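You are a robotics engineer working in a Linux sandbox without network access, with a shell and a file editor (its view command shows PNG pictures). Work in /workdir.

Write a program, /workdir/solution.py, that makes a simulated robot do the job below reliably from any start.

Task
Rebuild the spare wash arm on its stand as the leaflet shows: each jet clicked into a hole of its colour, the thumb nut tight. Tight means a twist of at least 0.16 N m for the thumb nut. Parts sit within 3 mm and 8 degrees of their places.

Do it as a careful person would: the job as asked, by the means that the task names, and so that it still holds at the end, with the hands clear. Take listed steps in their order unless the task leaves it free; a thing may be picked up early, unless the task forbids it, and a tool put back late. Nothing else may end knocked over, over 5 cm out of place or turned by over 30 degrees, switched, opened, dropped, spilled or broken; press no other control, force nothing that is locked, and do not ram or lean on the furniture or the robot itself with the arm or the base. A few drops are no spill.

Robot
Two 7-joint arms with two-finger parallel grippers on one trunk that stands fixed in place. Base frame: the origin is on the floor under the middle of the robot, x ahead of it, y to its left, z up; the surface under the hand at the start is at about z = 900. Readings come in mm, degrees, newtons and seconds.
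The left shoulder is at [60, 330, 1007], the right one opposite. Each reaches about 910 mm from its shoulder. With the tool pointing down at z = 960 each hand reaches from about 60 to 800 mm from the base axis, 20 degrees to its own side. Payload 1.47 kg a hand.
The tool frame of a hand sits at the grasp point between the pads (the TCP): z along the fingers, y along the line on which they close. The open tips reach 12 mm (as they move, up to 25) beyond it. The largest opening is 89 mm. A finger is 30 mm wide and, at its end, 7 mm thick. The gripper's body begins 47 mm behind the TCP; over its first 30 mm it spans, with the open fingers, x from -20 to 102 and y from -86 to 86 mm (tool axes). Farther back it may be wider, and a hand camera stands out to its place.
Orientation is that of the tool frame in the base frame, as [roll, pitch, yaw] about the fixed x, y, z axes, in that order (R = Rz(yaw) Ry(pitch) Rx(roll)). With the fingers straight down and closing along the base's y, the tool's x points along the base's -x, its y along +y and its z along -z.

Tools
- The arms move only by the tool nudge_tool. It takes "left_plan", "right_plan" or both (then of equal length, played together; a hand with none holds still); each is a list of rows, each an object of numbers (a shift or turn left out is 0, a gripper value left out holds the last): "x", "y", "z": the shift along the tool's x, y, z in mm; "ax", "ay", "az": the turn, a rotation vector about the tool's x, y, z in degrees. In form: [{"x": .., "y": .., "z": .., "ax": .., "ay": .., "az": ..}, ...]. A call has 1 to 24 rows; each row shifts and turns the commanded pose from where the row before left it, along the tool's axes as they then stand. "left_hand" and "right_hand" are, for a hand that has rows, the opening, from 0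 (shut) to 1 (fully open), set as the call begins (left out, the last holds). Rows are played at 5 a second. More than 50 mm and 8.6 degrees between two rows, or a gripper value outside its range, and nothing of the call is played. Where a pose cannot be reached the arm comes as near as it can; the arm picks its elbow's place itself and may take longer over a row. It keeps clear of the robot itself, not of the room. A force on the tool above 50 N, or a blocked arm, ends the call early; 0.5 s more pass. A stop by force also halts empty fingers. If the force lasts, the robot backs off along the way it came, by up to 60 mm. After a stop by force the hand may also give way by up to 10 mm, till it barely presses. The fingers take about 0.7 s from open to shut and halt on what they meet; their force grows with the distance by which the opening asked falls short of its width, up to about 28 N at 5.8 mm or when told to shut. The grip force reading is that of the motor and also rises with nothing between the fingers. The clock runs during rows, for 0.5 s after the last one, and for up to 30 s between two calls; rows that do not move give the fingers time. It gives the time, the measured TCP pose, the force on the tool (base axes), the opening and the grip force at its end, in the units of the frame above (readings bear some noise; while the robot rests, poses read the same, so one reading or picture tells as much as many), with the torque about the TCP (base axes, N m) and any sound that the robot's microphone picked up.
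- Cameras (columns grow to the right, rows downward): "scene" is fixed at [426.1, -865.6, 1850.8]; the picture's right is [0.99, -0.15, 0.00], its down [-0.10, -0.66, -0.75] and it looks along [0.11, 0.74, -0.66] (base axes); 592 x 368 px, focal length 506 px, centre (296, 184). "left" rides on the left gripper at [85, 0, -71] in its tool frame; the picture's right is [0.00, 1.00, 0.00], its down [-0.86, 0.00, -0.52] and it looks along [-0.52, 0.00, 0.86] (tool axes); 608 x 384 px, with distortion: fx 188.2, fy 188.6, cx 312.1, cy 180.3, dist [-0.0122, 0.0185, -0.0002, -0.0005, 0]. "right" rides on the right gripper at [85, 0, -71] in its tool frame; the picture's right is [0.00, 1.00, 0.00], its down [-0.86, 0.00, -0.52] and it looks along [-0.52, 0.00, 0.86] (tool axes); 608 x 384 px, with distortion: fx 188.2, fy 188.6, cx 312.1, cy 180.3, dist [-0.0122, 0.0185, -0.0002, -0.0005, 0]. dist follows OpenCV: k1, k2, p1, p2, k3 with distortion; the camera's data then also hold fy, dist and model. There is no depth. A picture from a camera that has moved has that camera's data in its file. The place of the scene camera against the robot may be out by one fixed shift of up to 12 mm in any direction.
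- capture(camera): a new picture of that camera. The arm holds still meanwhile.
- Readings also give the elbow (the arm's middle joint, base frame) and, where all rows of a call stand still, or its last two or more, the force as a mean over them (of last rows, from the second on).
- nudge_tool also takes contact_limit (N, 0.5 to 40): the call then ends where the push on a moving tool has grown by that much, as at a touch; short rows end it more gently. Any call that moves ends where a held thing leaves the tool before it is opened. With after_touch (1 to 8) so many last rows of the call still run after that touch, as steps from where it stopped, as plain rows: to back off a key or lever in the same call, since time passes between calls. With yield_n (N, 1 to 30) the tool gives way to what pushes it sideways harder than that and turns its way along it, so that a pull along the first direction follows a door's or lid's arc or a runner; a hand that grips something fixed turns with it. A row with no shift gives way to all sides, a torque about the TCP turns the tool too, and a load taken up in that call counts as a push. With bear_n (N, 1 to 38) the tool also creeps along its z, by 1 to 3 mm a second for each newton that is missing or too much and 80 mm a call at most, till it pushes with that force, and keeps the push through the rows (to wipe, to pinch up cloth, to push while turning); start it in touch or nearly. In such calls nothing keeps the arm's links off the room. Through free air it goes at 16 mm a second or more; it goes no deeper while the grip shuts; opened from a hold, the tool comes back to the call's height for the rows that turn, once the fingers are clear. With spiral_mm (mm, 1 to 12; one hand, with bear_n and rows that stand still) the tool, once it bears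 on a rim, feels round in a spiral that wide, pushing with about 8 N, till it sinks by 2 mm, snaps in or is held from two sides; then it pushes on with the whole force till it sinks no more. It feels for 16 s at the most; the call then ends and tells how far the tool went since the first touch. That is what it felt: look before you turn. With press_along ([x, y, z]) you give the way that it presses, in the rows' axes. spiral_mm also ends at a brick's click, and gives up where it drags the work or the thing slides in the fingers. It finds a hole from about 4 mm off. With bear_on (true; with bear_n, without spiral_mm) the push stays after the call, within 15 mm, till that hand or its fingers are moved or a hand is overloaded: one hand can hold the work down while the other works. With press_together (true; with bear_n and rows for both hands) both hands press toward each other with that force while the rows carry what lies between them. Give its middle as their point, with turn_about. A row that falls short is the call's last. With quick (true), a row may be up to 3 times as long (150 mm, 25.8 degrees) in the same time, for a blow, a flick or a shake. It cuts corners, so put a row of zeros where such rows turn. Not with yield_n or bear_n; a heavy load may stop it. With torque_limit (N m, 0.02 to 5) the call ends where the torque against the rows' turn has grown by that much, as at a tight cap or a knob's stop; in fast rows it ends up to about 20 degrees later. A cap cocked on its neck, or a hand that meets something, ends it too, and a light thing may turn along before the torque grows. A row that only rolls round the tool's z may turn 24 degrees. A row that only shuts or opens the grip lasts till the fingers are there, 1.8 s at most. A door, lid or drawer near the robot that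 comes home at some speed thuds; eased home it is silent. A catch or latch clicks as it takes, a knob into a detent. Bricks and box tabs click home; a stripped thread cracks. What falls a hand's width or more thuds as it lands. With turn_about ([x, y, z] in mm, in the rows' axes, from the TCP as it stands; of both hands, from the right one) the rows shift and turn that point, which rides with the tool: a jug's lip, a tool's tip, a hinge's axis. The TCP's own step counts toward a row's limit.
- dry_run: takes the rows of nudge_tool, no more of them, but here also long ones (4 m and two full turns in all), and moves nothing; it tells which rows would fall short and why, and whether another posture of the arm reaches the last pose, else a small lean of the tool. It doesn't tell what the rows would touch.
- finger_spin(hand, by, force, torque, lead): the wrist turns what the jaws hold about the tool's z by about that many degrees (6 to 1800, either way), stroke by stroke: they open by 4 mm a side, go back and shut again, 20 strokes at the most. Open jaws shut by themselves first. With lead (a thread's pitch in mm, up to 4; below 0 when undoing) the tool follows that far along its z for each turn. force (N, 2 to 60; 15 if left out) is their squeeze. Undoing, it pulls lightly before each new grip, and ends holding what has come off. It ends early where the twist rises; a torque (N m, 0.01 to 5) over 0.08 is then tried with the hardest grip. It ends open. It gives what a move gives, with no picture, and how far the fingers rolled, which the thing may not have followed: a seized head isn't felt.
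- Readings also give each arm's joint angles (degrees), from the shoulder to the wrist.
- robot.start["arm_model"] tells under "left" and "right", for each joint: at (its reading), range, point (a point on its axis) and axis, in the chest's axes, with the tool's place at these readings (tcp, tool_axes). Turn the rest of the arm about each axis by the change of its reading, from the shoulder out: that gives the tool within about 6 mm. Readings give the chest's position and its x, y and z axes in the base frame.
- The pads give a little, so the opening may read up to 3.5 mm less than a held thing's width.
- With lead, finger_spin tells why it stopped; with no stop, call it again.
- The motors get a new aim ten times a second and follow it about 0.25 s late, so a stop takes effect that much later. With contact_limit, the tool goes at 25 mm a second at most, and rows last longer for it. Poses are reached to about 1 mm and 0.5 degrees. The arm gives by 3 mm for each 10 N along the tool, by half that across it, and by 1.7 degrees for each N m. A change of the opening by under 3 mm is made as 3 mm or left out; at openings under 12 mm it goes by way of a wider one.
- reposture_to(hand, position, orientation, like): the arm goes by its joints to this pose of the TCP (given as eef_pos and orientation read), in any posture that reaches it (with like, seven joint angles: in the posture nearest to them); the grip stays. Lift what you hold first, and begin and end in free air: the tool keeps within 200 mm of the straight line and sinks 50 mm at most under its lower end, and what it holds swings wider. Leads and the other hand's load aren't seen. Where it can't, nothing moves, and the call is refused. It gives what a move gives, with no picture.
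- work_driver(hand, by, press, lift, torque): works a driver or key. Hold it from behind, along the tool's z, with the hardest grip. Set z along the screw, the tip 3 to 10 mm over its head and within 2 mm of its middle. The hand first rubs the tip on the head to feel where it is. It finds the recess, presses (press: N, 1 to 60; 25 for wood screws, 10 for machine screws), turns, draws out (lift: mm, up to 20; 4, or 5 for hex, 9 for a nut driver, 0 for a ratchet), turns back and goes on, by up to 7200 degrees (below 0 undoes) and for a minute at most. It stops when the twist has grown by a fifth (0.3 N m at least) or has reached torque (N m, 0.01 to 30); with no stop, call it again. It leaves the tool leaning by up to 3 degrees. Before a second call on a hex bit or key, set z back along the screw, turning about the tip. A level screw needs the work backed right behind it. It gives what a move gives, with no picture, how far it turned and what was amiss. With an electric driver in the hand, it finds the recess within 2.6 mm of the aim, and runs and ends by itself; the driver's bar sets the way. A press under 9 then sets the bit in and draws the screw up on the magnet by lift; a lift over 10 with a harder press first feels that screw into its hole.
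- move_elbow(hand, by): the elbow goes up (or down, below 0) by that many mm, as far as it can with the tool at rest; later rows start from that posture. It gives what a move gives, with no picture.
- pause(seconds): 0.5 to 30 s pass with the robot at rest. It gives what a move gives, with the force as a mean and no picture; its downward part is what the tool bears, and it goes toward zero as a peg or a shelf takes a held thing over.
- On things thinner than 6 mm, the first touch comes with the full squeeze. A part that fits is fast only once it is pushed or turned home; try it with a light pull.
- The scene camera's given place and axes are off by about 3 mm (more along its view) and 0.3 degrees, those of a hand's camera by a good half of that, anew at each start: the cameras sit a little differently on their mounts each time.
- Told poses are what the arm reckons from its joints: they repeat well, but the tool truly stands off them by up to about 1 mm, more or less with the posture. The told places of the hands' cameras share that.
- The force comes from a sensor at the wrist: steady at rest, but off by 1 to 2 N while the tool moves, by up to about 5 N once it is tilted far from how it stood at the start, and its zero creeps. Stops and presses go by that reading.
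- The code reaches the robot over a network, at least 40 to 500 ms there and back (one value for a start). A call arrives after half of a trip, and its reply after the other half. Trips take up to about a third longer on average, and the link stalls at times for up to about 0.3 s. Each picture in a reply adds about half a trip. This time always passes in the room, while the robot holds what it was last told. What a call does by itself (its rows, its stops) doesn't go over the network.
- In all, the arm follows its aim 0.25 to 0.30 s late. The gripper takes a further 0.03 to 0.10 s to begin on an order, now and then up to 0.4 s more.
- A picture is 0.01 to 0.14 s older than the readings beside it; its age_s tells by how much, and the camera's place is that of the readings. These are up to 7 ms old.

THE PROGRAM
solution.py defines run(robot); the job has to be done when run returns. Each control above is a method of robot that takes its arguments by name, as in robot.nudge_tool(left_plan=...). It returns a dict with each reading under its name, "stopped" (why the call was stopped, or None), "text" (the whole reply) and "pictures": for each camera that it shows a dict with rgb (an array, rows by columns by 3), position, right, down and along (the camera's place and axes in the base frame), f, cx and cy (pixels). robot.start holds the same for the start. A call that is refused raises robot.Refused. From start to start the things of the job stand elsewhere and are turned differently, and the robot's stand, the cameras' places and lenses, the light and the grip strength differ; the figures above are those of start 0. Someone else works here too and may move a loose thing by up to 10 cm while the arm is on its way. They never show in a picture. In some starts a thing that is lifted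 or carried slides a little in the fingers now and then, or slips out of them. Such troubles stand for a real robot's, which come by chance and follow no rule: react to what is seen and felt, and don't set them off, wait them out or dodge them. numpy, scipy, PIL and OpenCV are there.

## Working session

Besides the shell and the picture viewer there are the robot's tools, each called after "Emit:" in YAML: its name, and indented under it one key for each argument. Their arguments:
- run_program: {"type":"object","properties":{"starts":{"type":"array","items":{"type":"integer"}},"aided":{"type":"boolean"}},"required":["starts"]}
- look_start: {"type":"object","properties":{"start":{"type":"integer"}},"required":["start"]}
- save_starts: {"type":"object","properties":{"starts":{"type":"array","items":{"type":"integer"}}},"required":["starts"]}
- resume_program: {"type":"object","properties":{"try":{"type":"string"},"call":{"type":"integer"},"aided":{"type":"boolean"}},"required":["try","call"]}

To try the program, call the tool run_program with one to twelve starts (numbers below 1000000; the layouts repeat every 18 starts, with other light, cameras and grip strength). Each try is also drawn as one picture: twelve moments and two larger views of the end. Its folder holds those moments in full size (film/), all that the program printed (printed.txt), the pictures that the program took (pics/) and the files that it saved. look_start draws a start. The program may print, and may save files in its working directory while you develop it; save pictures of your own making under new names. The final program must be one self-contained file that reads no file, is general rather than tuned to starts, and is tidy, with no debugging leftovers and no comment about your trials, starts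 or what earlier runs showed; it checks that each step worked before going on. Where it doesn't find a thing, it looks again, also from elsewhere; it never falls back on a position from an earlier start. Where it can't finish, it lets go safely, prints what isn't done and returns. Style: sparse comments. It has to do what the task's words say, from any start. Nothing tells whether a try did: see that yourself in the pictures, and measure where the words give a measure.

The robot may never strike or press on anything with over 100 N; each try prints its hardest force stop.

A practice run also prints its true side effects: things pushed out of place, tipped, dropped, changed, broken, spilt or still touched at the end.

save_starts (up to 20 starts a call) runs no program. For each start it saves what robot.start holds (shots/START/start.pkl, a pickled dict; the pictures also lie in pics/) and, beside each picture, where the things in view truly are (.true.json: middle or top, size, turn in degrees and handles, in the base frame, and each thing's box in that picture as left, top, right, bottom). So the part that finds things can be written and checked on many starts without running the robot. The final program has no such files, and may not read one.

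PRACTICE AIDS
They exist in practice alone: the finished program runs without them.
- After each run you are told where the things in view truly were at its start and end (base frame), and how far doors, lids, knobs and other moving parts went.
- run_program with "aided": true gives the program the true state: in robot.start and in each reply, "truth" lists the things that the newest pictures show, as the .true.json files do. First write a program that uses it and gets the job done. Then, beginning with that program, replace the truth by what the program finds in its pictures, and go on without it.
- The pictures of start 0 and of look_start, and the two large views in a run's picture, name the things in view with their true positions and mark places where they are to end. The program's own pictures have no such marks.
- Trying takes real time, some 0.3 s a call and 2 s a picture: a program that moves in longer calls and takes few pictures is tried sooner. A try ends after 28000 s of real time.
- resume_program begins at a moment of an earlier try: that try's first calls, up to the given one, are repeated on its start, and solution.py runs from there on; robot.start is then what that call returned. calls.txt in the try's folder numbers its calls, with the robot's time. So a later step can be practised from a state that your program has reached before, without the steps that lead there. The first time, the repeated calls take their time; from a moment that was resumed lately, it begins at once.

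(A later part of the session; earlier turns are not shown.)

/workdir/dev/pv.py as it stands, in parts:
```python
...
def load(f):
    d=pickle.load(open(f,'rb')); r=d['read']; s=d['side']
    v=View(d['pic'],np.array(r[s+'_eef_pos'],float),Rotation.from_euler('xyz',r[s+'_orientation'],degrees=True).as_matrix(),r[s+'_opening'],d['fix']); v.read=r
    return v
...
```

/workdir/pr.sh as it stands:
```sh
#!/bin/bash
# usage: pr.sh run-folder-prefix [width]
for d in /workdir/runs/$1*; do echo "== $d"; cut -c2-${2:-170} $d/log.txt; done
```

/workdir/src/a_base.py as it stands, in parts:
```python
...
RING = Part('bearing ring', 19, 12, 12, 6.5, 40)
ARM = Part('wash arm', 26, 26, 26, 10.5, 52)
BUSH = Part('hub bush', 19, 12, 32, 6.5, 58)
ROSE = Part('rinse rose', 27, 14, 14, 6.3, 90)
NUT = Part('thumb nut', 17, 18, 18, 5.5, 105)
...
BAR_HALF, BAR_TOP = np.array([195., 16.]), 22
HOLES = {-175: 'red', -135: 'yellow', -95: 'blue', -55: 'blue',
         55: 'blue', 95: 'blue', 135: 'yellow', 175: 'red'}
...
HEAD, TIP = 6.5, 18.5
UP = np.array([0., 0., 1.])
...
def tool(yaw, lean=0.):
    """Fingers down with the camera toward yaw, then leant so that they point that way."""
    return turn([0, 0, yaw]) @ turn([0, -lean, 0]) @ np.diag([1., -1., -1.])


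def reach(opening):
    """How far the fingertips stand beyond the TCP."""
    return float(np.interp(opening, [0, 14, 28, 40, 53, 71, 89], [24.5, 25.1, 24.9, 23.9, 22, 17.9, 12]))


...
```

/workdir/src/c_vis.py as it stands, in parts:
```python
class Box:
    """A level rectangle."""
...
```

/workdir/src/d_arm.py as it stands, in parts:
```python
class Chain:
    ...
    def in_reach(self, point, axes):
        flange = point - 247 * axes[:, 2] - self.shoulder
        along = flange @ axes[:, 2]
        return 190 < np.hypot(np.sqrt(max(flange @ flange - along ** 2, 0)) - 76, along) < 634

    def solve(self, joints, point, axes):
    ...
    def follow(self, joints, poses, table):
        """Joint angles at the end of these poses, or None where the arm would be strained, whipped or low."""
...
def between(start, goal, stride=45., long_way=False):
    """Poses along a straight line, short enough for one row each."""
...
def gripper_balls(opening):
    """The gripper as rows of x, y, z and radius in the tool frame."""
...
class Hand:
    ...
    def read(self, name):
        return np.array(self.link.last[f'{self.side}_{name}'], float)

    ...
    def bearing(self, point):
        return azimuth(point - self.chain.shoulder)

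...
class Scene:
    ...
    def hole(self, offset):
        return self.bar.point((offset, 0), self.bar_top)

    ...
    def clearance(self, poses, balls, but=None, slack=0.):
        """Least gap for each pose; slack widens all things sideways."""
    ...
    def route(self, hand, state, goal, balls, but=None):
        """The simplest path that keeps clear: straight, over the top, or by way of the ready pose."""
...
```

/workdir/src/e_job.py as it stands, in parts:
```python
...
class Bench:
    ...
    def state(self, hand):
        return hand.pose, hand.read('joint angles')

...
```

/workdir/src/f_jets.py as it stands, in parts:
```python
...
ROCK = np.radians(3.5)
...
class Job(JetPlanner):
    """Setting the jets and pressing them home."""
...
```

```bash
cd /workdir && ls runs/028_start138 | head -30; sed -n 460,490p runs/028_start138/calls.txt | cut -c1-220; cat src/e_job.py
```

```text
calls.txt
film
film.png
log.txt
p007.pkl
p010.pkl
p014.pkl
p017.pkl
p023.pkl
p026.pkl
p029.pkl
p036.pkl
p039.pkl
p042.pkl
p045.pkl
p049.pkl
p062.pkl
p098.pkl
p107.pkl
p135.pkl
p150.pkl
p174.pkl
p182.pkl
p191.pkl
p204.pkl
p275.pkl
p278.pkl
p281.pkl
p284.pkl
p287.pkl
460 663.5 s nudge_tool
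461 665.0 s nudge_tool
462 666.5 s nudge_tool
463 668.0 s nudge_tool
464 669.7 s nudge_tool
465 670.9 s nudge_tool
466 675.0 s nudge_tool
467 678.2 s nudge_tool
468 679.4 s pause
469 679.5 s capture
470 681.3 s nudge_tool
471 682.4 s pause
472 682.5 s capture
473 685.4 s nudge_tool
474 686.5 s pause
475 686.6 s capture
476 689.2 s nudge_tool
477 690.3 s nudge_tool
478 691.4 s pause
479 691.5 s capture
480 693.9 s nudge_tool
481 695.0 s pause
482 695.2 s capture
483 697.5 s nudge_tool
484 698.6 s pause
485 698.7 s capture
486 700.9 s nudge_tool
487 702.0 s pause
488 702.1 s capture
489 704.5 s nudge_tool
490 705.7 s pause

class Slipped(Trouble):
    """The held thing has left the fingers."""


class NoWay(Trouble):
    """A pose cannot be reached by any clear path."""


CAMERA, CAMERA_LEAN = np.array([85., 0., -71.]), 31
SURVEY = {'left': ((520, 380), (520, 170)), 'right': ((520, -30), (530, -240))}
WIDER_SURVEY = {'left': ((640, 400), (640, 200), (420, 330), (420, 90), (560, -20)),
                'right': ((640, -110), (640, -330), (420, -330), (400, -90), (470, 110), (500, 300))}


class Bench:
    """Moving about and looking."""

    def __init__(self, robot):
        self.link = Link(robot)
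        self.left, self.right = Hand(self.link, 'left'), Hand(self.link, 'right')
        self.scene = Scene(TABLE)

    def state(self, hand):
        return hand.pose, hand.read('joint angles')

    def try_travel(self, hand, point, axes, opening=None, but=None):
        for _ in range(3):
            balls = np.r_[gripper_balls(hand.opening), hand.load]
            if opening is not None and abs(opening - hand.opening) > 3:
                balls = np.r_[balls, gripper_balls(opening)]
            found = self.scene.route(hand, self.state(hand), (point, axes), balls, but)
            if not found:
                return False
            for stop, long_way in found[0]:
                halted = hand.move(*stop, long_way=long_way, opening=opening)
                self.check_hold(hand)
                if halted or norm(hand.point - stop[0]) > 10:
                    note('travel fell short', stop[0], hand.point, hand.read('joint angles'))  #D
                    break
            else:
                return True
        return False

    def travel(self, hand, point, axes, opening=None, but=None):
        if not self.try_travel(hand, point, axes, opening, but):
            self.unwind(hand)
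            if not self.try_travel(hand, point, axes, opening, but):
                raise NoWay(f'the {hand.side} hand finds no clear way')

    def unwind(self, hand):
        """Back to the ready pose with the elbow up."""
        note('unwind', hand.side, hand.point, hand.read('joint angles'))  #D
        point, axes = hand.ready
        if not self.try_travel(hand, point, axes):
            hand.rise(self.scene.table + 190)
            hand.move(point, stride=30)
        orientation = Rotation.from_matrix(axes).as_euler('xyz', degrees=True).tolist()
        for _ in range(2):
            try:
                self.link.call('reposture_to', hand=hand.side, position=point.tolist(), orientation=orientation,
                               like=[-16 * hand.out, -30, 0, 124, 0, 70, 0])
                break
            except self.link.robot.Refused:
                note('REFUSED')  #D
                hand.move(point, axes)
                self.link.call('move_elbow', hand=hand.side, by=200)
        note('unwound', hand.read('joint angles'))  #D
        self.check_hold(hand)

    def check_hold(self, hand):
        if len(hand.load) and hand.opening < 5:
            hand.load = hand.load[:0]
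            raise Slipped('a part slipped out of the fingers')

    def put_back(self, hand):
        """Set the held thing down where it was taken."""
        point, axes = hand.origin
        self.travel(hand, point + 40 * UP, axes)
        hand.settle(point + 36 * UP, axes, contact_limit=4)
        hand.feel(at(point, self.scene.table + 10), axes)
        hand.grip(hand.opening + 14)
        hand.rise(point[2] + 40)

    def park(self, hand):
        if norm(hand.point - hand.rest[0]) > 20:
            self.travel(hand, *hand.rest)

    def use(self, hand):
        """Clear the bench for this hand and reckon heights its way."""
        self.park(self.right if hand is self.left else self.left)
        self.scene.table = hand.table
        return hand

    def overlook(self, hand, eye):
        """A picture straight down from that place, or None where the hand cannot go."""
        balls = np.r_[gripper_balls(hand.opening if len(hand.load) else 89), hand.load]
        for extra, swing in product((0, 25, 50), (0, .5, 1)):
            axes = tool(swing * hand.bearing(eye), CAMERA_LEAN)
            pose = eye + extra * UP - axes @ CAMERA, axes
            if self.scene.clearance([pose], balls)[0] > 10:
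                if self.try_travel(hand, *pose, None if len(hand.load) else 89):
                    return hand.look()

    def survey(self, hand, places):
        self.use(hand)
        views = []
        for place in places[hand.side]:
            view = self.overlook(hand, at(place, self.scene.table + 300))
            if view is None:
                self.unwind(hand)
                view = self.overlook(hand, at(place, self.scene.table + 300))
            views += [view] if view else []
        return views

    def free_spots(self, hand, xs, ys):
        """Places on the bare table with their distance to the nearest thing."""
        spots = np.array([(x, y, self.scene.table) for x in xs for y in ys], float)
        room = self.scene.room(spots)
        worth = np.minimum(room, 110) - .15 * abs(np.linalg.norm(spots - hand.chain.shoulder, axis=1) - 450)
        return [spots[i] for i in np.argsort(-worth) if room[i] > 45]

    def find_stand(self, hand, views):
        rough = find_stand(views, self.scene.table, workspace(1.5))
        if rough is None:
            rough = find_stand(views + self.survey(hand, WIDER_SURVEY), self.scene.table, workspace(1.5))
        if rough is None:
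            raise Trouble('the stand is not found')
        self.scene.stand = rough

    def stand_stays(self, view):
        """Whether the picture shows the stand where it was."""
        scene, sheet = self.scene, Sheet(self.scene.stand, BASE_RADIUS + 15, 1.5)
        score = sheet.rim(view, scene.table + BASE_TOP, BASE_RADIUS)[sheet.distance(scene.stand) < 6].max()
        if ARM in scene.mounted:
            score += .04 * fit_mounted_bar(view, scene.hole(0), scene.bar.angle, scene.filled)[0]
        note('stays', score)  #D
        return score > .3

    def centre_stand(self, hand):
        """Measure the stand from straight above; search for it where it is not seen."""
        scene = self.scene
        for height in (255, 290, 255, 290):
            view = self.overlook(hand, scene.stand + height * UP)
            exact = view and centre_stand(view, scene.stand)
            seen = view and self.stand_stays(view)
            if exact is not None:
                scene.stand = exact
                truth('stand', scene.stand)  #D
                return
            if not seen and ARM in scene.mounted:
                self.find_bar_again(hand)
            elif not seen:
                self.find_stand(hand, [*filter(None, [view]), *self.survey(hand, SURVEY)])
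        if not seen:
            raise Trouble('the stand is not found')

    def find_arm(self, views):
        scene = self.scene
        found = find_bar(views, scene.bar_top, scene.filled)
        if found and ARM in scene.mounted:
            scene.stand = at(found[0], scene.table)
        elif found:
            found = refine_bar(views, *found, 12)
        if found:
            scene.bar = Box(*found, BAR_HALF)
        return bool(found)

    def see_bar(self, view, hidden=None):
        """Centre and direction of the mounted arm in this picture, or None."""
        scene = self.scene
        match, centre, direction = fit_mounted_bar(view, scene.hole(0), scene.bar.angle, scene.filled, hidden)
        note('bar', match, centre - scene.hole(0), azimuth(direction), np.degrees(direction[2]))  #D
        if match < .9:
            return None
        scene.stand, scene.bar = at(centre, scene.table), Box(centre, azimuth(direction) % 180, BAR_HALF)
        return centre, direction

    def find_bar_again(self, hand):
        """Find the mounted arm from above, wherever it now stands; gives that picture."""
        for places in (SURVEY, WIDER_SURVEY, SURVEY):
            view = self.overlook(hand, self.scene.stand + [-60, 0, 290])
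            if view and self.find_arm([view]) and self.see_bar(view):
                return view
            self.find_arm(self.survey(hand, places))
        raise Trouble('the mounted arm is not found')

    def touch_table(self, hand):
        for spot in self.free_spots(hand, (350, 380), range(0, 400 * hand.out, 40 * hand.out))[:3]:
            axes = tool(hand.bearing(spot))
            self.travel(hand, spot + 55 * UP, axes, 0)
            touched = hand.feel(spot + 5 * UP, force=3)
            height = hand.point[2] - reach(0)
            hand.rise(spot[2] + 60)
            if touched:
                return height
        raise Trouble('the table top is not found')

    def calibrate(self, hand, views):
        """Correct the camera's mount from pictures of the wash arm taken with the wrist turned."""
        scene = self.scene
        hand.table = scene.table = self.touch_table(self.use(hand))
        for height in (150, 190, 150):
            spot = min((scene.hole(-95), scene.hole(95)), key=lambda p: apart(p, hand.chain.shoulder))
            spot = spot - max(0, apart(spot, hand.chain.shoulder) - 580) * heading(hand.bearing(spot))
            close = []
            for roll in (120, 0, -120):
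                if self.try_travel(hand, at(spot, scene.table + height), tool(hand.bearing(spot) + roll), 89):
                    close.append(hand.look())
            fix = calibrate(close + views, scene.hole(0), scene.bar.angle) if len(close) > 1 else None
            note('fix', hand.side, hand.table, fix)  #D
            if fix is not None:
                hand.fix[:] = fix
                return
            views = self.survey(hand, SURVEY)
            self.find_arm(views + close)
        raise Trouble(f'the {hand.side} camera cannot be calibrated')

    def get_bearings(self):
        for hand in (self.right, self.left):
            self.travel(hand, *hand.rest)
        views = {hand: self.survey(hand, SURVEY) for hand in (self.left, self.right)}
        every = views[self.left] + views[self.right]
        if not self.find_arm(every) and not self.find_arm(every + self.survey(self.left, WIDER_SURVEY)):
            raise Trouble('the wash arm is not found')
        self.find_stand(self.left, every)
        for hand in (self.right, self.left):
            self.calibrate(hand, views[hand])
        self.find_arm(every)
        self.find_stand(self.left, every)
        self.list_jets(views[self.right])
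        self.list_parts(every[:3])
        self.centre_stand(self.left)

    def list_parts(self, views):
        scene, sheet = self.scene, workspace(1.5)
        scene.parts_tray = find_parts_tray(views, scene.table) or scene.parts_tray
        allowed = sheet.distance(scene.stand) > 30
        if ARM not in scene.mounted:
            allowed &= scene.bar.outside(sheet.points(0)) > 12
        scene.parts = {}
        for part in (BUSH, NUT, ROSE, RING):
            centre = None if part in scene.mounted else find_part(views, part, scene.table, sheet, allowed)
            if centre is not None:
                scene.parts[part] = at(centre, scene.floor(centre) + part.height)
                allowed &= sheet.distance(centre) > 25
                truth(part.name, centre)  #D

    def jet_blobs(self, views, colour, point):
        """The pixels round a jet, without those where something may hide it."""
        scene, blobs = self.scene, []
        for view in views:
            if view.sees(point, 8) > .9 and apart(view.eye, point) < 1.1 * (view.eye[2] - point[2]):
                blob = Blob(view, colour, point)
                hidden = view.free[blob.where] < 1
                if scene.block is not None and scene.block.outside(point) > 0:
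                    hidden |= scene.block.outside(blob.level(scene.table + BLOCK_TOP)) < 0
                blob.ignore(hidden & (blob.cover < .5))
                blob.ignore(scene.bar.outside(blob.level(scene.bar_top)) < (6 if ARM in scene.mounted else 0))
                if blob.weight.mean() > .4:
                    blobs.append(blob)
        return blobs

    def measure_jet(self, views, colour, spot):
        scene = self.scene
        if scene.block is not None and scene.block.outside(spot) < -6:
            head = at(spot, scene.table + BLOCK_TOP + HEAD)
            blobs = self.jet_blobs(views, colour, head)
            score, head, axis = upright_jet(blobs, head) if blobs else (0, head, -UP)
            if score > .72:
                return Jet(colour, head, axis, racked=True)
        blobs = self.jet_blobs(views, colour, at(spot, scene.table + 13))
        if blobs:
            score, head, axis = loose_jet(blobs, at(spot, scene.table + 13), scene.table)
            if score > .6 and 2 < head[2] - scene.table < 40:
                return Jet(colour, head, axis)

    def list_jets(self, views):
        scene = self.scene
        scene.block = find_jet_tray(views, scene.table) or scene.block
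        scene.jets = []
        for colour in COLOURS:
            for spot in jet_spots(views, colour, scene.table + 18):
                jet = self.measure_jet(views, colour, spot)
                if jet and all(norm(jet.head - other.head) > 12 for other in scene.jets):
                    scene.jets.append(jet)
        note('jets', [jet.colour[0] + 'LR'[jet.racked] for jet in scene.jets])  #D

    def bear(self, hands, limit, enough):
        """Push straight down, hands level, until enough() or the force limit; then ease off."""
        rest = np.array([hand.force()[2] for hand in hands])
        start = np.array([hand.point[2] for hand in hands])
        depths, sunk, pushes = np.zeros((3, len(hands)))

        def shift(heights, rows, still):
            return self.link.call('nudge_tool', **{
                f'{hand.side}_plan': [dict(zip('xyz', map(float, hand.axes[2] * dz / rows)))] * rows + [{}] * still
                for hand, dz in zip(hands, heights)})['stopped']

        while depths.max() < 75 and pushes.max() < limit and not enough():
            steps = np.clip((limit + 2 - pushes.max()) / 3.5, 1.2, 5) + np.clip(sunk.mean() - sunk, -3, 3)
            depths += steps
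< truncated lines 364-381 >
...f turned(pose, centre, angle, drop=0.):
    rotation = turn(angle * UP)
    return centre + rotation @ (pose[0] - centre) - drop * UP, rotation @ pose[1]


class Hub(Bench):
    """The left hand's work: the parts on the spindle."""

    def __init__(self, robot):
        super().__init__(robot)
        self.arm_in_hand = None

    def roomy_angle(self, jets):
        """The arm's angle on the stand that leaves these jets the most room."""
        def worth(angle):
            bar = Box(self.scene.stand, angle, BAR_HALF)
            return sum(min(bar.outside(jet.head), 80) for jet in jets) - .5 * abs(angle - 98)

        return max(range(70, 121, 2), key=worth)

    def plan_part(self, part, foot):
        """A grasp, and the yaw at which that grasp puts the part on the spindle."""
        hand, scene = self.left, self.scene
        balls = gripper_balls(2 * part.radius + 16)
        over, seat = scene.stand + (SPINDLE_TOP + 12) * UP, scene.stand + (part.seat + 10) * UP
        swings = sorted(range(-120, 121, 15), key=abs)
        if part is ARM:
            yaws = [scene.bar.angle + flip + skew for flip in (0, 180) for skew in (0, -15, 15)]
            spin = self.roomy_angle([jet for jet in scene.jets if not jet.racked]) - scene.bar.angle
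        else:
            yaws = [hand.bearing(foot) + swing for swing in swings]

        def cost(option):
            lean, yaw = option
            skew = abs(wrap(yaw - scene.bar.angle, 180)) if part is ARM else 0
            return (lean / 8 + abs(wrap(yaw - hand.bearing(foot))) / 40 + skew / 5
                    + scene.overreach(holding_pose(part, foot, yaw, lean)) / 25)

        for slack, (lean, yaw) in product((4, 1), sorted(product((0, 10, 20, 30, 40), yaws), key=cost)):
            grasp = holding_pose(part, foot, yaw, lean)
            above = grasp[0] + (part.thick + 22) * UP, grasp[1]
            if scene.clearance(between(above, grasp, 12), balls, part, slack).min() < .5:
                continue
            ends = [yaw + spin, yaw + spin + 180] if part is ARM else [hand.bearing(over) + s for s in swings[:5]]
            ends = [end for end in ends if hand.chain.in_reach(*holding_pose(part, over + 12 * UP, end, lean))]
            there = ends and scene.route(hand, self.state(hand), above, balls)
            if not there or not hand.chain.in_reach(*grasp):
                continue
            for end in ends:
                top, bottom = holding_pose(part, over, end, lean), holding_pose(part, seat, end, lean)
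                carried = scene.route(hand, there[1], top, balls, part)
                rest = between(top, bottom)
                if part is NUT:
                    rest += [turned(bottom, seat, a) for a in [*range(0, 60, 8), *range(48, -60, -8)]]
                if carried and hand.chain.follow(carried[1][1], rest, scene.table) is not None:
                    return yaw, lean, end

    def see_part(self, part):
        """The part's foot in a new picture, if it is still about where it was."""
        scene, view = self.scene, self.left.look()
        if part is ARM:
            found = refine_bar([view], scene.hole(0), scene.bar.angle)
            if found and abs(found[1] - scene.bar.angle) < 4:
                scene.bar = Box(*found, BAR_HALF)
                return at(found[0], scene.table)
            return None
        top = centre_part(view, part, scene.parts[part], 8)
        if top is not None:
            scene.parts[part] = top
            return top - part.height * UP

    def search_part(self, part):
        views = []
        for places in (SURVEY, WIDER_SURVEY):
            views += self.survey(self.left, places)
            found = ARM in self.scene.mounted or self.find_arm(views)
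            self.list_parts(views)
            if found if part is ARM else part in self.scene.parts:
                return
        raise Trouble(f'the {part.name} is not found')

    def pick_part(self, part):
        """Lift the part; gives the pose over the spindle and its foot in the tool frame, or None."""
        hand, scene = self.left, self.scene
        if part is not ARM and part not in scene.parts:
            return None
        foot = at(scene.bar.centre, scene.table) if part is ARM else scene.parts[part] - part.height * UP
        plan = self.plan_part(part, foot)
        if not plan:
            self.unwind(hand)
            plan = self.plan_part(part, foot)
        if not plan:
            raise Trouble(f'the {part.name} cannot be reached')
        yaw, lean, end = plan
        note('plan', part.name, wrap(yaw), lean, wrap(end))  #D
        point, axes = holding_pose(part, foot, yaw, lean)
        self.travel(hand, point + (part.thick + 22) * UP, axes, 2 * part.radius + 16)
        foot = self.see_part(part)
        if foot is None:
            return None
        truth(part.name, foot)  #D
        point = holding_pose(part, foot, yaw, lean)[0]
        hand.settle(point + (part.thick + 4) * UP, axes, .7, contact_limit=5)
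        blocked = hand.feel(point, axes) and hand.point[2] > point[2] + 3
        if not blocked:
            hand.settle(point, axes, .6, contact_limit=5)
            hand.grip(0)
        if blocked or abs(hand.opening + 1.5 - 2 * part.radius) > 4.5:
            note('missed', blocked, hand.opening)  #D
            hand.grip(2 * part.radius + 16)
            hand.rise(point[2] + part.thick + 25)
            return None
        held = (foot - hand.point) @ hand.axes * [1, 0, 1]
        if part is ARM:
            hand.carry([scene.bar.point((s, 0), scene.table + 16) for s in range(-180, 181, 15)], 18)
            self.arm_in_hand = heading(scene.bar.angle) @ hand.axes
            scene.bar = Box((-999, 0), 0, BAR_HALF)
        else:
            hand.carry([foot + part.height / 2 * UP, *(foot + 6 * UP + (part.radius - 6) * circle(6))],
                       max(7, part.height / 2))
            del scene.parts[part]
        hand.rise(point[2] + part.thick + 24)
        self.check_hold(hand)
        return tool(end, lean), held

    def check_in_hand(self, view, part, held):
        """Where the part's foot now is in the tool frame."""
        foot = view.tcp + view.axes @ held
        seen = held_part(view, part, foot + part.height * UP)
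        seen = None if seen is None else seen - part.height * UP
        note('in hand', part.name, None if seen is None else seen - foot)  #D
        return held if seen is None else (seen - view.tcp) @ view.axes

    def find_stand_again(self, part, axes):
        """From above, or from the side where the held wash arm would hide it."""
        hand, scene, known = self.left, self.scene, self.scene.stand
        if part is not ARM:
            return self.centre_stand(hand)
        places = [known + [-back, 0, 200] for back in (180, 100, 20)]
        self.find_stand(hand, [hand.look() for place in places if self.try_travel(hand, place, axes)])
        note('stand again', scene.stand - known)  #D
        if apart(scene.stand, known) < 7:
            scene.stand = known

    def put_on(self, part, axes, held):
        """Lower the held part over the spindle; tells whether it went down."""
        hand, scene = self.left, self.scene

        def place(height):
            return scene.stand + height * UP - axes @ held

        def height():
            return (hand.point + hand.axes @ held)[2] - scene.table

        for _ in range(2):
            if part is ARM:
                self.travel(hand, place(SPINDLE_TOP + 25) - [100, 0, 0], axes)
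            else:
                self.travel(hand, place(SPINDLE_TOP + 12), axes)
            view = hand.look()
            if self.stand_stays(view):
                break
            self.find_stand_again(part, axes)
        held = self.check_in_hand(view, part, held)
        truth(part.name, view.tcp + view.axes @ held, foot=True)  #D
        goal, enough = {RING: (50, 56), ARM: (42, 75), BUSH: (56, 92), ROSE: (85, 95), NUT: (108, 117)}[part]
        self.travel(hand, place(SPINDLE_TOP + 12), axes)
        hand.settle(place(SPINDLE_TOP + 3), axes, contact_limit=4)
        for attempt in range(4):
            landed = hand.feel(at(hand.point, place(goal)[2]), axes)
            note('lowered', part.name, landed, height(), hand.read('contact_force'))  #D
            self.check_hold(hand)
            if height() < enough:
                if (part in (RING, ARM) or not landed) and not self.feel_spindle():
                    break
                scene.stand = at(.4 * scene.stand + .6 * (hand.point + hand.axes @ held), scene.table)
                return True
            caught_on_shoulder = attempt == 0 and height() < SPINDLE_TOP - 8
            if not (caught_on_shoulder and self.feel_spindle()):
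                hand.play([{}] * 3, bear_n=10, spiral_mm=4, press_along=(-hand.axes[2]).tolist())
                note('spiral', height(), hand.point + hand.axes @ held - scene.stand)  #D
                hand.rise(place(goal)[2])
        hand.rise(place(SPINDLE_TOP + 15)[2])
        return False

    def feel_spindle(self):
        """Centre the held part by touch; tells whether the spindle is in its bore."""
        hand = self.left
        hand.move(hand.point + 2 * UP)
        for way in (np.cross(UP, hand.axes[:, 1]), hand.axes[:, 1]):
            start, ends = hand.point, []
            for side in (1, -1):
                if not hand.feel(start + 11 * side * way, force=2.5, stride=.8):
                    hand.move(start)
                    return False
                ends.append(hand.point)
                hand.move(start)
            note('spindle', ends[0] - start, ends[1] - start)  #D
            hand.settle(at(np.mean(ends, 0), start[2]), within=.6)
        hand.move(hand.point - 2 * UP)
        return True

    def bring_part(self, part, axes, held):
        """Put the held part on the spindle, or else back; tells whether it is on."""
        with suppress(NoWay):
            for _ in range(2):
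                if self.put_on(part, axes, held):
                    return True
                self.find_stand_again(part, axes)
        self.put_back(self.left)
        return False

    def mount(self, part):
        for _ in range(6):
            with suppress(Slipped):
                hold = self.pick_part(part)
                if hold and self.bring_part(part, *hold):
                    return self.finish_part(part, hold[1])
            note('AGAIN', part.name)  #D
            self.search_part(part)
        raise Trouble(f'the {part.name} cannot be brought onto the spindle')

    def finish_part(self, part, held):
        hand, scene = self.left, self.scene
        if part is NUT:
            self.screw_down(held)
        if part is ARM:
            angle = azimuth(hand.axes @ self.arm_in_hand) % 180
            scene.bar = Box(scene.stand, angle, BAR_HALF)
        hand.grip(2 * part.radius + 14)
        if part is BUSH:
            self.press_bush()
        scene.mounted.append(part)
        hand.rise(scene.table + SPINDLE_TOP + 42)

    def press_bush(self):
        """Press the flange home with a fingertip on each side of the spindle."""
        hand, scene = self.left, self.scene
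        axes, seated = hand.axes, scene.table + BUSH.seat + BUSH.height
        corner = axes @ [-15 * min(1, abs(axes[2, 0]) / .1), 0, reach(20)]
        hand.rise(hand.point[2] + BUSH.thick + 4)
        hand.settle(at(scene.stand, hand.point[2]) - corner * [1, 1, 0], axes, 1, opening=20, contact_limit=4)
        hand.grip(20)
        for limit in (30, 42):
            hand.feel(at(hand.point, seated - corner[2] - 2))
            lowest = self.bear([hand], limit, lambda: False)[0][0]
            note('bush top', lowest[2] + corner[2] - seated)  #D
            if -4 < lowest[2] + corner[2] - seated < 1.8:
                return
        raise Trouble('the hub bush does not go home')

    def twist(self, centre):
        """Torque that the nut takes, in N m."""
        hand = self.left
        return hand.read('ft_torque')[2] + np.cross(hand.point - centre, hand.read('contact_force'))[2] / 1000

    def swing(self, centre, sense, step, most, drop=0., **options):
        """Turn the hand about the spindle as far as the arm comfortably goes; gives the angle and any stop."""
        hand = self.left
        upright = hand.axes[2, 2] < -.997
        step = step if upright else min(step, 8)
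        poses, joints = [hand.pose], hand.read('joint angles')
        for angle in np.arange(step, most + 1, step):
            pose = turned(hand.pose, centre, sense * angle, drop * angle / 360)
            joints = hand.chain.follow(joints, [pose], self.scene.table)
            if joints is None or hand.chain.margin(joints) < 12 and angle > 30:
                break
            poses.append(pose)
        rows = [{'az': float(-sense * step), 'z': drop * step / 360}] * (len(poses) - 1) if upright else rows_of(poses)
        stop = hand.play(rows, **options)
        planned = step * len(rows)
        short = sense * azimuth((poses[-1][1] @ hand.axes.T)[:, 0]) % 360
        return planned - (short if short <= planned + 5 and stop else 0), stop

    def tighten(self, centre):
        """Twist slowly with a fresh grip; tells whether the nut is tight."""
        hand = self.left
        hand.grip(2 * NUT.radius + 10)
        self.swing(centre, 1, 8, 32)
        hand.play([{}] * 2)
        rest = self.twist(centre)
        hand.grip(0)
        for _ in range(14):
            hand.play(rows_of([hand.pose, turned(hand.pose, centre, -2.5)]) + [{}] * 2)
            note('twist', round(self.twist(centre) - rest, 3))  #D
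            if self.twist(centre) - rest > .27:
                return True
        return False

    def screw_down(self, held):
        hand, scene = self.left, self.scene
        foot = hand.point + hand.axes @ held
        lean, start, done = np.degrees(np.arcsin(hand.axes[2, 0])), foot[2], 0
        seat = scene.table + NUT.seat
        while done < 10 * 360:
            far = start - PITCH * (done + 320) / 360 > seat + 1.5
            angle, stop = self.swing(foot, -1, 23 if far else 10, 322, PITCH, torque_limit=.12)
            done += max(angle, 20)
            note('stroke', angle, done, stop, hand.read('ft_torque'), hand.read('contact_force'))  #D
            if stop and self.tighten(foot):
                if done < 3 * 360:
                    raise Trouble('the thumb nut binds before it is down')
                return
            hand.grip(2 * NUT.radius + 10)
            self.swing(foot, 1, 23, 322)
            foot[2] = max(start - PITCH * done / 360, seat)
            hand.settle(*holding_pose(NUT, foot, azimuth(hand.axes[:, 0]), round(lean / 10) * 10), .7)
            hand.grip(0)
            if abs(hand.opening + 1.5 - 2 * NUT.radius) > 4.5:
                hand.grip(50)
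                hand.rise(scene.table + SPINDLE_TOP + 42)
                raise Slipped('the thumb nut has come off')
        raise Trouble('the thumb nut does not get tight')
```

```bash
cd /workdir && cat src/z_dev.py; cat build.sh; cat dev/lib.py
```

```text
import pickle as _pk, time as _tm
np.set_printoptions(suppress=True, linewidth=220, precision=1)
_D = dict(n=0, k=0, link=None, t=0)
def _f(x):
    if isinstance(x, (float, np.floating)): return round(float(x), 2)
    if isinstance(x, np.ndarray): return str(x.round(1)).replace('  ', ' ')
    if isinstance(x, (list, tuple)): return '[' + ' '.join(str(_f(y)) for y in x) + ']'
    return x
def note(*a):
    line = ' '.join(['#%d t%.0f' % (_D['n'], _D['t']), *[str(_f(x)) for x in a]])
    open('log.txt', 'a').write(line + '\n')
    if str(a[0]).isupper(): print(line[:100], flush=True)
def trace(link, name, args, o):
    _D['n'] += 1; _D['link'] = link; _D['t'] = o.get('t', _D['t'])
    ex = [l[:90] for l in o['text'].split('\n') if l.startswith('heard')]
    st = o.get('stopped')
    if ex or (st and 'contact_limit' not in args and 'torque_limit' not in args): note('   >', name, (st or '')[:120], ex)
def keep(hand, pic):
    L = hand.link.last
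    _pk.dump(dict(pic=pic, side=hand.side, fix=hand.fix.copy(), read={k: v for k, v in L.items() if k != 'pictures'}), open('p%03d.pkl' % _D['n'], 'wb'))
def _things(name): return [t for t in (_D['link'].last.get('truth') or []) if name in t['name']]
def truth(name, p, foot=False, axis=None):
    name = {'wash arm': 'spare wash'}.get(name, name)
    T = _things(name)
    if not T: return
    t = min(T, key=lambda t: apart(t['centre'], p)); e = np.array(p[:2]) - t['centre'][:2]
    if axis is not None: note('   err', name, p + 6 * axis - t['centre'], 'tilt', round(np.degrees(np.arccos(np.clip(-axis[2], -1, 1)))), t['tilt'])
    else: note('   err', name, e, *(('dz', p[2] - t['foot_top_z'][0], 'tilt', t['tilt']) if foot else ()))
def dump(job):
    s = job.scene
    _pk.dump(dict(hands={h.side: (h.fix, h.table) for h in (job.left, job.right)}, stand=s.stand, filled=s.filled, mounted=[p.name for p in s.mounted],
                  boxes={k: b and (b.centre, b.angle, b.half) for k, b in dict(bar=s.bar, block=s.block, parts_tray=s.parts_tray).items()},
                  jets=[(j.colour, j.head, j.axis, j.racked) for j in s.jets], parts={p.name: v for p, v in s.parts.items()}, clicked=job.clicked,
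                  start={k: job.link.robot.start[k] for k in ('arm_model', 'chest axes', 'chest position')}), open('state%d.pk' % _D['n'], 'wb'))
def restore(robot, path):
    d = _pk.load(open(path, 'rb')); robot.start.update(d['start']); job = Job(robot); s = job.scene
    P = {p.name: p for p in (RING, ARM, BUSH, ROSE, NUT)}
    for h in (job.left, job.right): h.fix[:], h.table = d['hands'][h.side]
    s.stand, s.filled, s.mounted, job.clicked = d['stand'], d['filled'], [P[n] for n in d['mounted']], d['clicked']
    for k, b in d['boxes'].items(): setattr(s, k, b and Box(*b))
    s.jets = [Jet(*j) for j in d['jets']]; s.parts = {P[n]: v for n, v in d['parts'].items()}
    job.link.snaps = len(job.clicked)
    _D['n'] = int(path.split('state')[-1][:-3])
    return job
#!/bin/bash
# usage: build.sh [state file to resume from]
cd /workdir/src; (cat a_base.py b_vis.py c_vis.py d_arm.py e_job.py f_jets.py x_test.py z_dev.py; echo "RESUME = '${1:+/workdir/runs/$1}'"; echo "STOP = ${STOP:-0}"; echo "FAKE = '${FAKE}'") > ../solution.py; python3 -m py_compile ../solution.py && wc -l ../solution.py; date
import pickle, glob, json, re, sys, cv2, numpy as np
src=''.join(l for f in 'a_base b_vis c_vis d_arm e_job f_jets'.split() for l in open(f'/workdir/src/{f}.py') if not l.rstrip().endswith('#D'))
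exec(src)
np.set_printoptions(suppress=True, precision=2, linewidth=200)
def pkl_view(path):
    d=pickle.load(open(path,'rb')); r,s=d['read'],d['side']
    axes=Rotation.from_euler('xyz', r[s+'_orientation'], degrees=True).as_matrix()
    v=View(d['pic'], np.array(r[s+'_eef_pos'],float), axes, float(r[s+'_opening']), d['fix']); v.truth=r.get('truth'); return v
def png_view(path, fix, opening):
    p=json.load(open(path.replace('.png','.json'))); p['rgb']=cv2.imread(path)[...,::-1]
    C=np.array([p['right'],p['down'],p['along']]).T; a=np.radians(31)
    N=np.array([[0,1,0],[-np.cos(a),0,-np.sin(a)],[-np.sin(a),0,np.cos(a)]]).T
    axes=Rotation.from_matrix(C@N.T).as_matrix()
    return View(p, np.array(p['position'])-axes@[85,0,-71], axes, opening, np.array(fix,float))
```

```bash
cd /workdir && ls runs/028_start138/state*; cat > dev/h138.py <<'E'
exec(open('/workdir/dev/lib.py').read())
import glob
run='/workdir/runs/028_start138'
st=sorted(glob.glob(run+'/state*.pk'), key=lambda p:int(p.split('state')[-1][:-3]))
d=pickle.load(open(st[-1],'rb')); print(st)
for n in (455,469,472,475,479,482):
    r=pickle.load(open(run+'/p%03d.pkl'%n,'rb'))['read']
    print(n, r['left_eef_pos'], r['left_orientation'], r['left_joint angles'], r['left_opening'], '|', r['right_eef_pos'])
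class R: pass
r=pickle.load(open(run+'/p455.pkl','rb'))['read']
robot=R(); robot.start=dict(r); robot.start.update(d['start'])
job=Job(robot); s=job.scene
P = {p.name: p for p in (RING, ARM, BUSH, ROSE, NUT)}
for h in (job.left, job.right): h.fix[:], h.table = d['hands'][h.side]
s.stand, s.mounted = d['stand'], [P[n] for n in d['mounted']]
for k, b in d['boxes'].items(): setattr(s, k, b and Box(*b))
s.bar=Box(s.stand,120.5,BAR_HALF); s.filled={-95,-55,55,95}
print(s.stand, s.table, job.left.table)
hand=job.left
for offset in (55,95,135,175):
  head = s.hole(offset) + (HEAD + 1) * UP
  print(offset, head)
  for lean, swing in sorted(product((0, 10, 20, 30), range(-90, 91, 30)), key=lambda o: o[0] + abs(o[1]) / 10):
    axes = tool(hand.bearing(head) + swing, lean)
    point = head + HEAD * UP - axes @ [-15 * (lean > 0), 0, reach(0)]
    c=s.clearance([(point - (abs(offset) * ROCK + 2) * UP, axes)], gripper_balls(0), ARM, 4)[0]
    rt=s.route(hand, job.state(hand), (point+30*UP,axes), np.r_[gripper_balls(hand.opening),gripper_balls(0)])
    if offset==55 or rt: print('  ',lean,swing,round(c,1),hand.chain.in_reach(point + 45 * UP, axes), bool(rt))
    if offset!=55 and rt and c>3: break
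E
python3 dev/h138.py
```

```text
runs/028_start138/state131.pk
runs/028_start138/state170.pk
runs/028_start138/state187.pk
runs/028_start138/state270.pk
runs/028_start138/state45.pk
runs/028_start138/state94.pk
['/workdir/runs/028_start138/state45.pk', '/workdir/runs/028_start138/state94.pk', '/workdir/runs/028_start138/state131.pk', '/workdir/runs/028_start138/state170.pk', '/workdir/runs/028_start138/state187.pk', '/workdir/runs/028_start138/state270.pk']
455 [339.8, 470.3, 1150.4] [180.0, -10.1, 24.7] [-65.5, -42.8, 22.0, 121.6, 18.7, 89.4, -21.7] 48.0 | [626.3, 12.5, 1045.4]
469 [483.0, 379.4, 1095.8] [179.9, -31.1, 0.0] [-51.8, -40.9, 32.8, 135.6, 39.1, 54.7, -36.3] 88.7 | [342.0, -470.3, 1150.5]
472 [484.2, 176.3, 1094.9] [-179.8, -30.9, -9.7] [-43.5, -47.9, 48.5, 130.9, 44.9, 57.0, -22.2] 88.7 | [342.0, -470.3, 1150.5]
475 [496.9, 72.9, 1110.9] [179.5, -31.0, -30.1] [-41.5, -36.5, 55.6, 120.0, 45.7, 56.5, -31.4] 88.7 | [342.0, -470.3, 1150.5]
479 [501.7, 100.4, 1054.9] [-179.8, -31.2, -0.2] [-50.3, -50.8, 65.3, 125.9, 46.6, 52.7, -3.3] 88.7 | [342.0, -470.3, 1150.5]
482 [490.8, 54.0, 1085.3] [-179.9, -31.0, -0.1] [-50.4, -51.6, 65.7, 118.0, 43.6, 58.6, 3.7] 88.7 | [342.0, -470.4, 1150.5]
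[587.2   53.48 900.1 ] 900.0 900.1
55 [559.28 100.87 981.5 ]
   0 0 7.5 True False
   0 -30 7.8 True False
   0 30 10.7 True False
   0 -60 7.2 True False
   0 60 13.2 True False
   0 -90 9.4 True False
   0 90 9.4 True False
   10 0 -2.4 True False
   10 -30 -5.6 True False
   10 30 8.8 True False
   10 -60 -5.3 True False
   10 60 13.3 True False
   10 -90 5.3 True False
   10 90 14.6 True False
   20 0 -1.7 True False
   20 -30 -4.2 True False
   20 30 9.5 True False
   20 -60 -4.2 True False
   20 60 13.0 True False
   20 -90 6.8 True False
   20 90 9.2 True False
   30 0 -0.3 True False
   30 -30 -2.0 True False
   30 30 11.0 True False
   30 -60 -2.4 True False
   30 60 13.7 True False
   30 -90 7.0 True False
   30 90 4.3 True False
95 [538.98 135.33 981.5 ]
   20 -90 15.0 True True
135 [518.68 169.8  981.5 ]
   10 -90 15.0 True True
175 [498.38 204.26 981.5 ]
   0 -90 15.0 True True
```

```bash
cd /workdir && cat >> dev/h138.py <<'E'
print('after unwind')
for hand in (job.left, job.right):
  j0,_=hand.chain.solve(np.array([-16.*hand.out,-30,0,124,0,70,0]),*hand.ready); print(j0)
  jr=hand.chain.follow(j0, between(hand.ready,hand.rest)[1:], 900); print('rest',jr)
  for name,state in (('ready',(hand.ready,j0)),('rest',(hand.rest,jr))):
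    for offset in HOLES:
      head = s.hole(offset) + (HEAD + 1) * UP
      ok=[]
      for lean, swing in sorted(product((0, 10, 20, 30), range(-90, 91, 30)), key=lambda o: o[0] + abs(o[1]) / 10):
        axes = tool(hand.bearing(head) + swing, lean)
        point = head + HEAD * UP - axes @ [-15 * (lean > 0), 0, reach(0)]
        c=s.clearance([(point - (abs(offset) * ROCK + 2) * UP, axes)], gripper_balls(0), ARM, 4)[0]
        if c>3 and hand.chain.in_reach(point + 45 * UP, axes):
            rt=s.route(hand, state, (point+30*UP,axes), np.r_[gripper_balls(89),gripper_balls(0)])
            if rt: ok.append((lean,swing,int(rt[1][1][2])))
      print(hand.side,name,offset,len(ok),ok[:3])
E
python3 dev/h138.py | sed -n '/after unwind/,$p'; for s in 139 140 143 147; do ./pr.sh 028_start$s 200 | grep -B7 -A1 -E 'LOST|SLIPPED' ; done
```

```text
after unwind
[ -1.52 -30.54  13.42 123.79   8.26  71.15  -5.69]
rest [-20.03 -37.96  -4.06 122.45  -2.77  85.43   1.5 ]
left ready -175 3 [(30, 0, 27), (30, -30, 25), (30, 30, 30)]
left ready -135 6 [(20, 0, 28), (20, -30, 25), (20, 30, 30)]
left ready -95 10 [(20, 0, 28), (20, -30, 24), (20, 30, 33)]
left ready -55 11 [(10, 0, 29), (10, -30, 26), (10, -60, 22)]
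left ready 55 18 [(0, 0, 25), (0, -30, 22), (0, 30, 29)]
left ready 95 26 [(0, 0, 23), (0, -30, 19), (0, 30, 28)]
left ready 135 27 [(0, 0, 21), (0, -30, 16), (0, 30, 25)]
left ready 175 27 [(0, 0, 18), (0, -30, 13), (0, 30, 23)]
left rest -175 3 [(30, 0, 28), (30, -30, 22), (30, 30, 36)]
left rest -135 6 [(20, 0, 28), (20, -30, 23), (20, 30, 34)]
left rest -95 10 [(20, 0, 30), (20, -30, 22), (20, 30, 38)]
left rest -55 13 [(10, 0, 29), (10, -30, 24), (10, 30, 36)]
left rest 55 18 [(0, 0, 26), (0, -30, 21), (0, 30, 31)]
left rest 95 26 [(0, 0, 23), (0, -30, 18), (0, 30, 29)]
left rest 135 27 [(0, 0, 20), (0, -30, 15), (0, 30, 26)]
left rest 175 27 [(0, 0, 17), (0, -30, 12), (0, 30, 24)]
[ 15.84 -29.53   0.7  123.97  -0.06  70.56   1.54]
rest [ -3.26 -39.63 -14.01 122.22 -10.64  86.63   9.83]
right ready -175 13 [(10, 0, 3), (10, -30, 5), (10, 30, 1)]
right ready -135 15 [(10, 0, 5), (10, -30, 7), (10, 30, 2)]
right ready -95 15 [(10, 0, 7), (10, -30, 10), (10, 30, 4)]
right ready -55 11 [(10, 0, 9), (10, -30, 12), (10, 30, 6)]
right ready 55 11 [(10, 0, 14), (10, -30, 17), (10, 30, 12)]
right ready 95 13 [(10, 0, 16), (10, -30, 18), (10, 30, 14)]
right ready 135 10 [(20, 0, 18), (20, -30, 22), (20, 30, 14)]
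right ready 175 8 [(20, 0, 19), (20, -30, 24), (20, 30, 16)]
right rest -175 13 [(10, 0, 4), (10, -30, 8), (10, 30, 0)]
right rest -135 15 [(10, 0, 6), (10, -30, 11), (10, 30, 1)]
right rest -95 15 [(10, 0, 8), (10, -30, 13), (10, 30, 4)]
right rest -55 11 [(10, 0, 11), (10, -30, 16), (10, 30, 6)]
right rest 55 11 [(10, 0, 17), (10, -30, 24), (10, 30, 12)]
right rest 95 13 [(10, 0, 19), (10, -30, 24), (10, 30, 15)]
right rest 135 10 [(20, 0, 20), (20, -30, 30), (20, 30, 13)]
right rest 175 8 [(20, 0, 23), (20, -30, 31), (20, 30, 15)]
472 t748 sits 95 0.96 [2.1 0.9 0. ]
481 t761    > nudge_tool  [heard: snap]
481 t761 bear [25.5] [30.] [10.5] [[-3.4 5.6]]
482 t763 pressed [95] 4 4 6.6
490 t775    err jet [-0.1 0.7 0.3] tilt 90 90
490 t775 grasp yellow [ 675.8 -141.8 909.3] 18 yaw 35.12 lean -0.0 90.0 [-5. 0. 21.]
493 t779 over jet 0.0 [ 1.5 -5.9 0. ]
493 t779 LOST yellow [ 675.8 -141.8 909.3]
496 t783 bar 6.04 [0.1 0.2 0. ] 119.06 0.12
432 t739 sits 95 0.95 [-0.2 0.2 0. ]
440 t753    > nudge_tool  [heard: snap]
440 t753 bear [28.3] [30.] [11.4] [[-5.1 6.2]]
441 t755 pressed [95] 4 4 6.8
449 t768    err jet [ 1.  0.1 -0.2] tilt 90 90
449 t768 grasp yellow [ 463.8 -215.9 908.8] 18 yaw 150.51 lean -10.0 80.0 [-7.5 0. 21. ]
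452 t775 over jet 0.0 [0.7 0.1 0. ]
452 t775 LOST yellow [ 463.8 -215.9 908.8]
455 t782 bar 6.07 [-0.1 0.  0. ] 119.26 0.0
551 t915 sits 135 0.97 [ 0.1 -0.5 0. ]
556 t923 sits -135 0.96 [-0.3 -0.5 0. ]
559 t927 sits 135 0.96 [-0.1 -1.8 0. ]
569 t943    > nudge_tool  [heard: snap]
571 t946    > nudge_tool  [heard: snap]
571 t946 bear [24.7 27.9] [25.2 24.8] [3.9 4.9] [[-5.9 -1.6] [-8.5 4.7]]
572 t948 pressed [-135 135] 6 6 0.95
575 t955 LOST red [ 483.8 -190.7 908.8]
578 t960 bar 5.33 [-0.1 -0.6 0. ] 113.28 0.28
339 t612 jets [bR bL bR bR yL yR rL rR]
345 t622    err jet [ 0. -0.9 -1. ] tilt 93 93
345 t622 grasp blue [ 654. -262.  914.7] 25 yaw 90.94 lean 0.0 180.0 [-11.3 -6.  22.1]
348 t628 over jet 0.94 [0. 0.3 0. ]
348 t628    err jet [ 0.1 -0.5 -1. ] tilt 93 93
355 t637 took False [-0.1 0.6 0.3] 25.3 [-0.1 0.2 0.6]
357 t643    > nudge_tool stopped in row 16 (right hand): the held thing left the tool; the commanded pose is now the measured one []
357 t643 SLIPPED
360 t647 bar 6.63 [ 0.5 -0.1 0. ] 120.44 0.28
```

```bash
cd /workdir && grep -h -A1 'unwind left' runs/02[5-8]*/log.txt | grep unwound | head -8; echo; grep -h -A1 'unwind right' runs/02[5-8]*/log.txt | grep unwound | head -4; cat >> dev/h138.py <<'E'
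print('mirror', job.left.chain.solve(np.array([16.,-30,0,124,0,70,0]),*job.left.ready)[0], job.left.chain.limits.T)
E
python3 dev/h138.py | tail -2; grep -n "unwind\|try_travel" src/[a-f]_*.py | cut -c1-150
```

```text
#122 t208 unwound [ -2.3 -30.6 13.8 123.8  8.8 71.3 -6.2]
#247 t413 unwound [ -2.1 -30.6 13.9 123.8  8.6 71.3 -6.1]

#280 t438 unwound [ 15.5 -29.6  1. 124.1  0.1 70.4  1.4]
#604 t865 unwound [ 15.5 -29.7  1. 124.2  0.2 70.2  1.6]
#349 t524 unwound [ 15.2 -29.5  1.1 124.1  0.4 70.4  1. ]
#348 t584 unwound [ 15.6 -29.7  0.7 124.1  0.2 70.5  1.4]
mirror [ 15.87 -29.49   0.72 123.93  -0.05  70.55   1.53] [[-175. -116. -175.   -3. -175.  -95. -175.]
 [ 175.  118.  175.  181.  175.  178.  175.]]
src/e_job.py:27:    def try_travel(self, hand, point, axes, opening=None, but=None):
src/e_job.py:46:        if not self.try_travel(hand, point, axes, opening, but):
src/e_job.py:47:            self.unwind(hand)
src/e_job.py:48:            if not self.try_travel(hand, point, axes, opening, but):
src/e_job.py:51:    def unwind(self, hand):
src/e_job.py:53:        note('unwind', hand.side, hand.point, hand.read('joint angles'))  #D
src/e_job.py:55:        if not self.try_travel(hand, point, axes):
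src/e_job.py:102:                if self.try_travel(hand, *pose, None if len(hand.load) else 89):
src/e_job.py:111:                self.unwind(hand)
src/e_job.py:208:                if self.try_travel(hand, at(spot, scene.table + height), tool(hand.bearing(spot) + roll), 89):
src/e_job.py:409:            self.unwind(hand)
src/e_job.py:459:        self.find_stand(hand, [hand.look() for place in places if self.try_travel(hand, place, axes)])
src/f_jets.py:161:            if self.try_travel(hand, point + 45 * UP, axes, 50):
src/f_jets.py:300:            self.unwind(hand)
src/f_jets.py:402:                        and self.try_travel(hand, start + 30 * UP, axes, 28)):
src/f_jets.py:435:        self.unwind(self.use(hand))
src/f_jets.py:445:            self.unwind(hand)
src/f_jets.py:464:                    and hand.chain.in_reach(point + 45 * UP, axes) and self.try_travel(hand, point + 30 * UP, axes, 0)):
```

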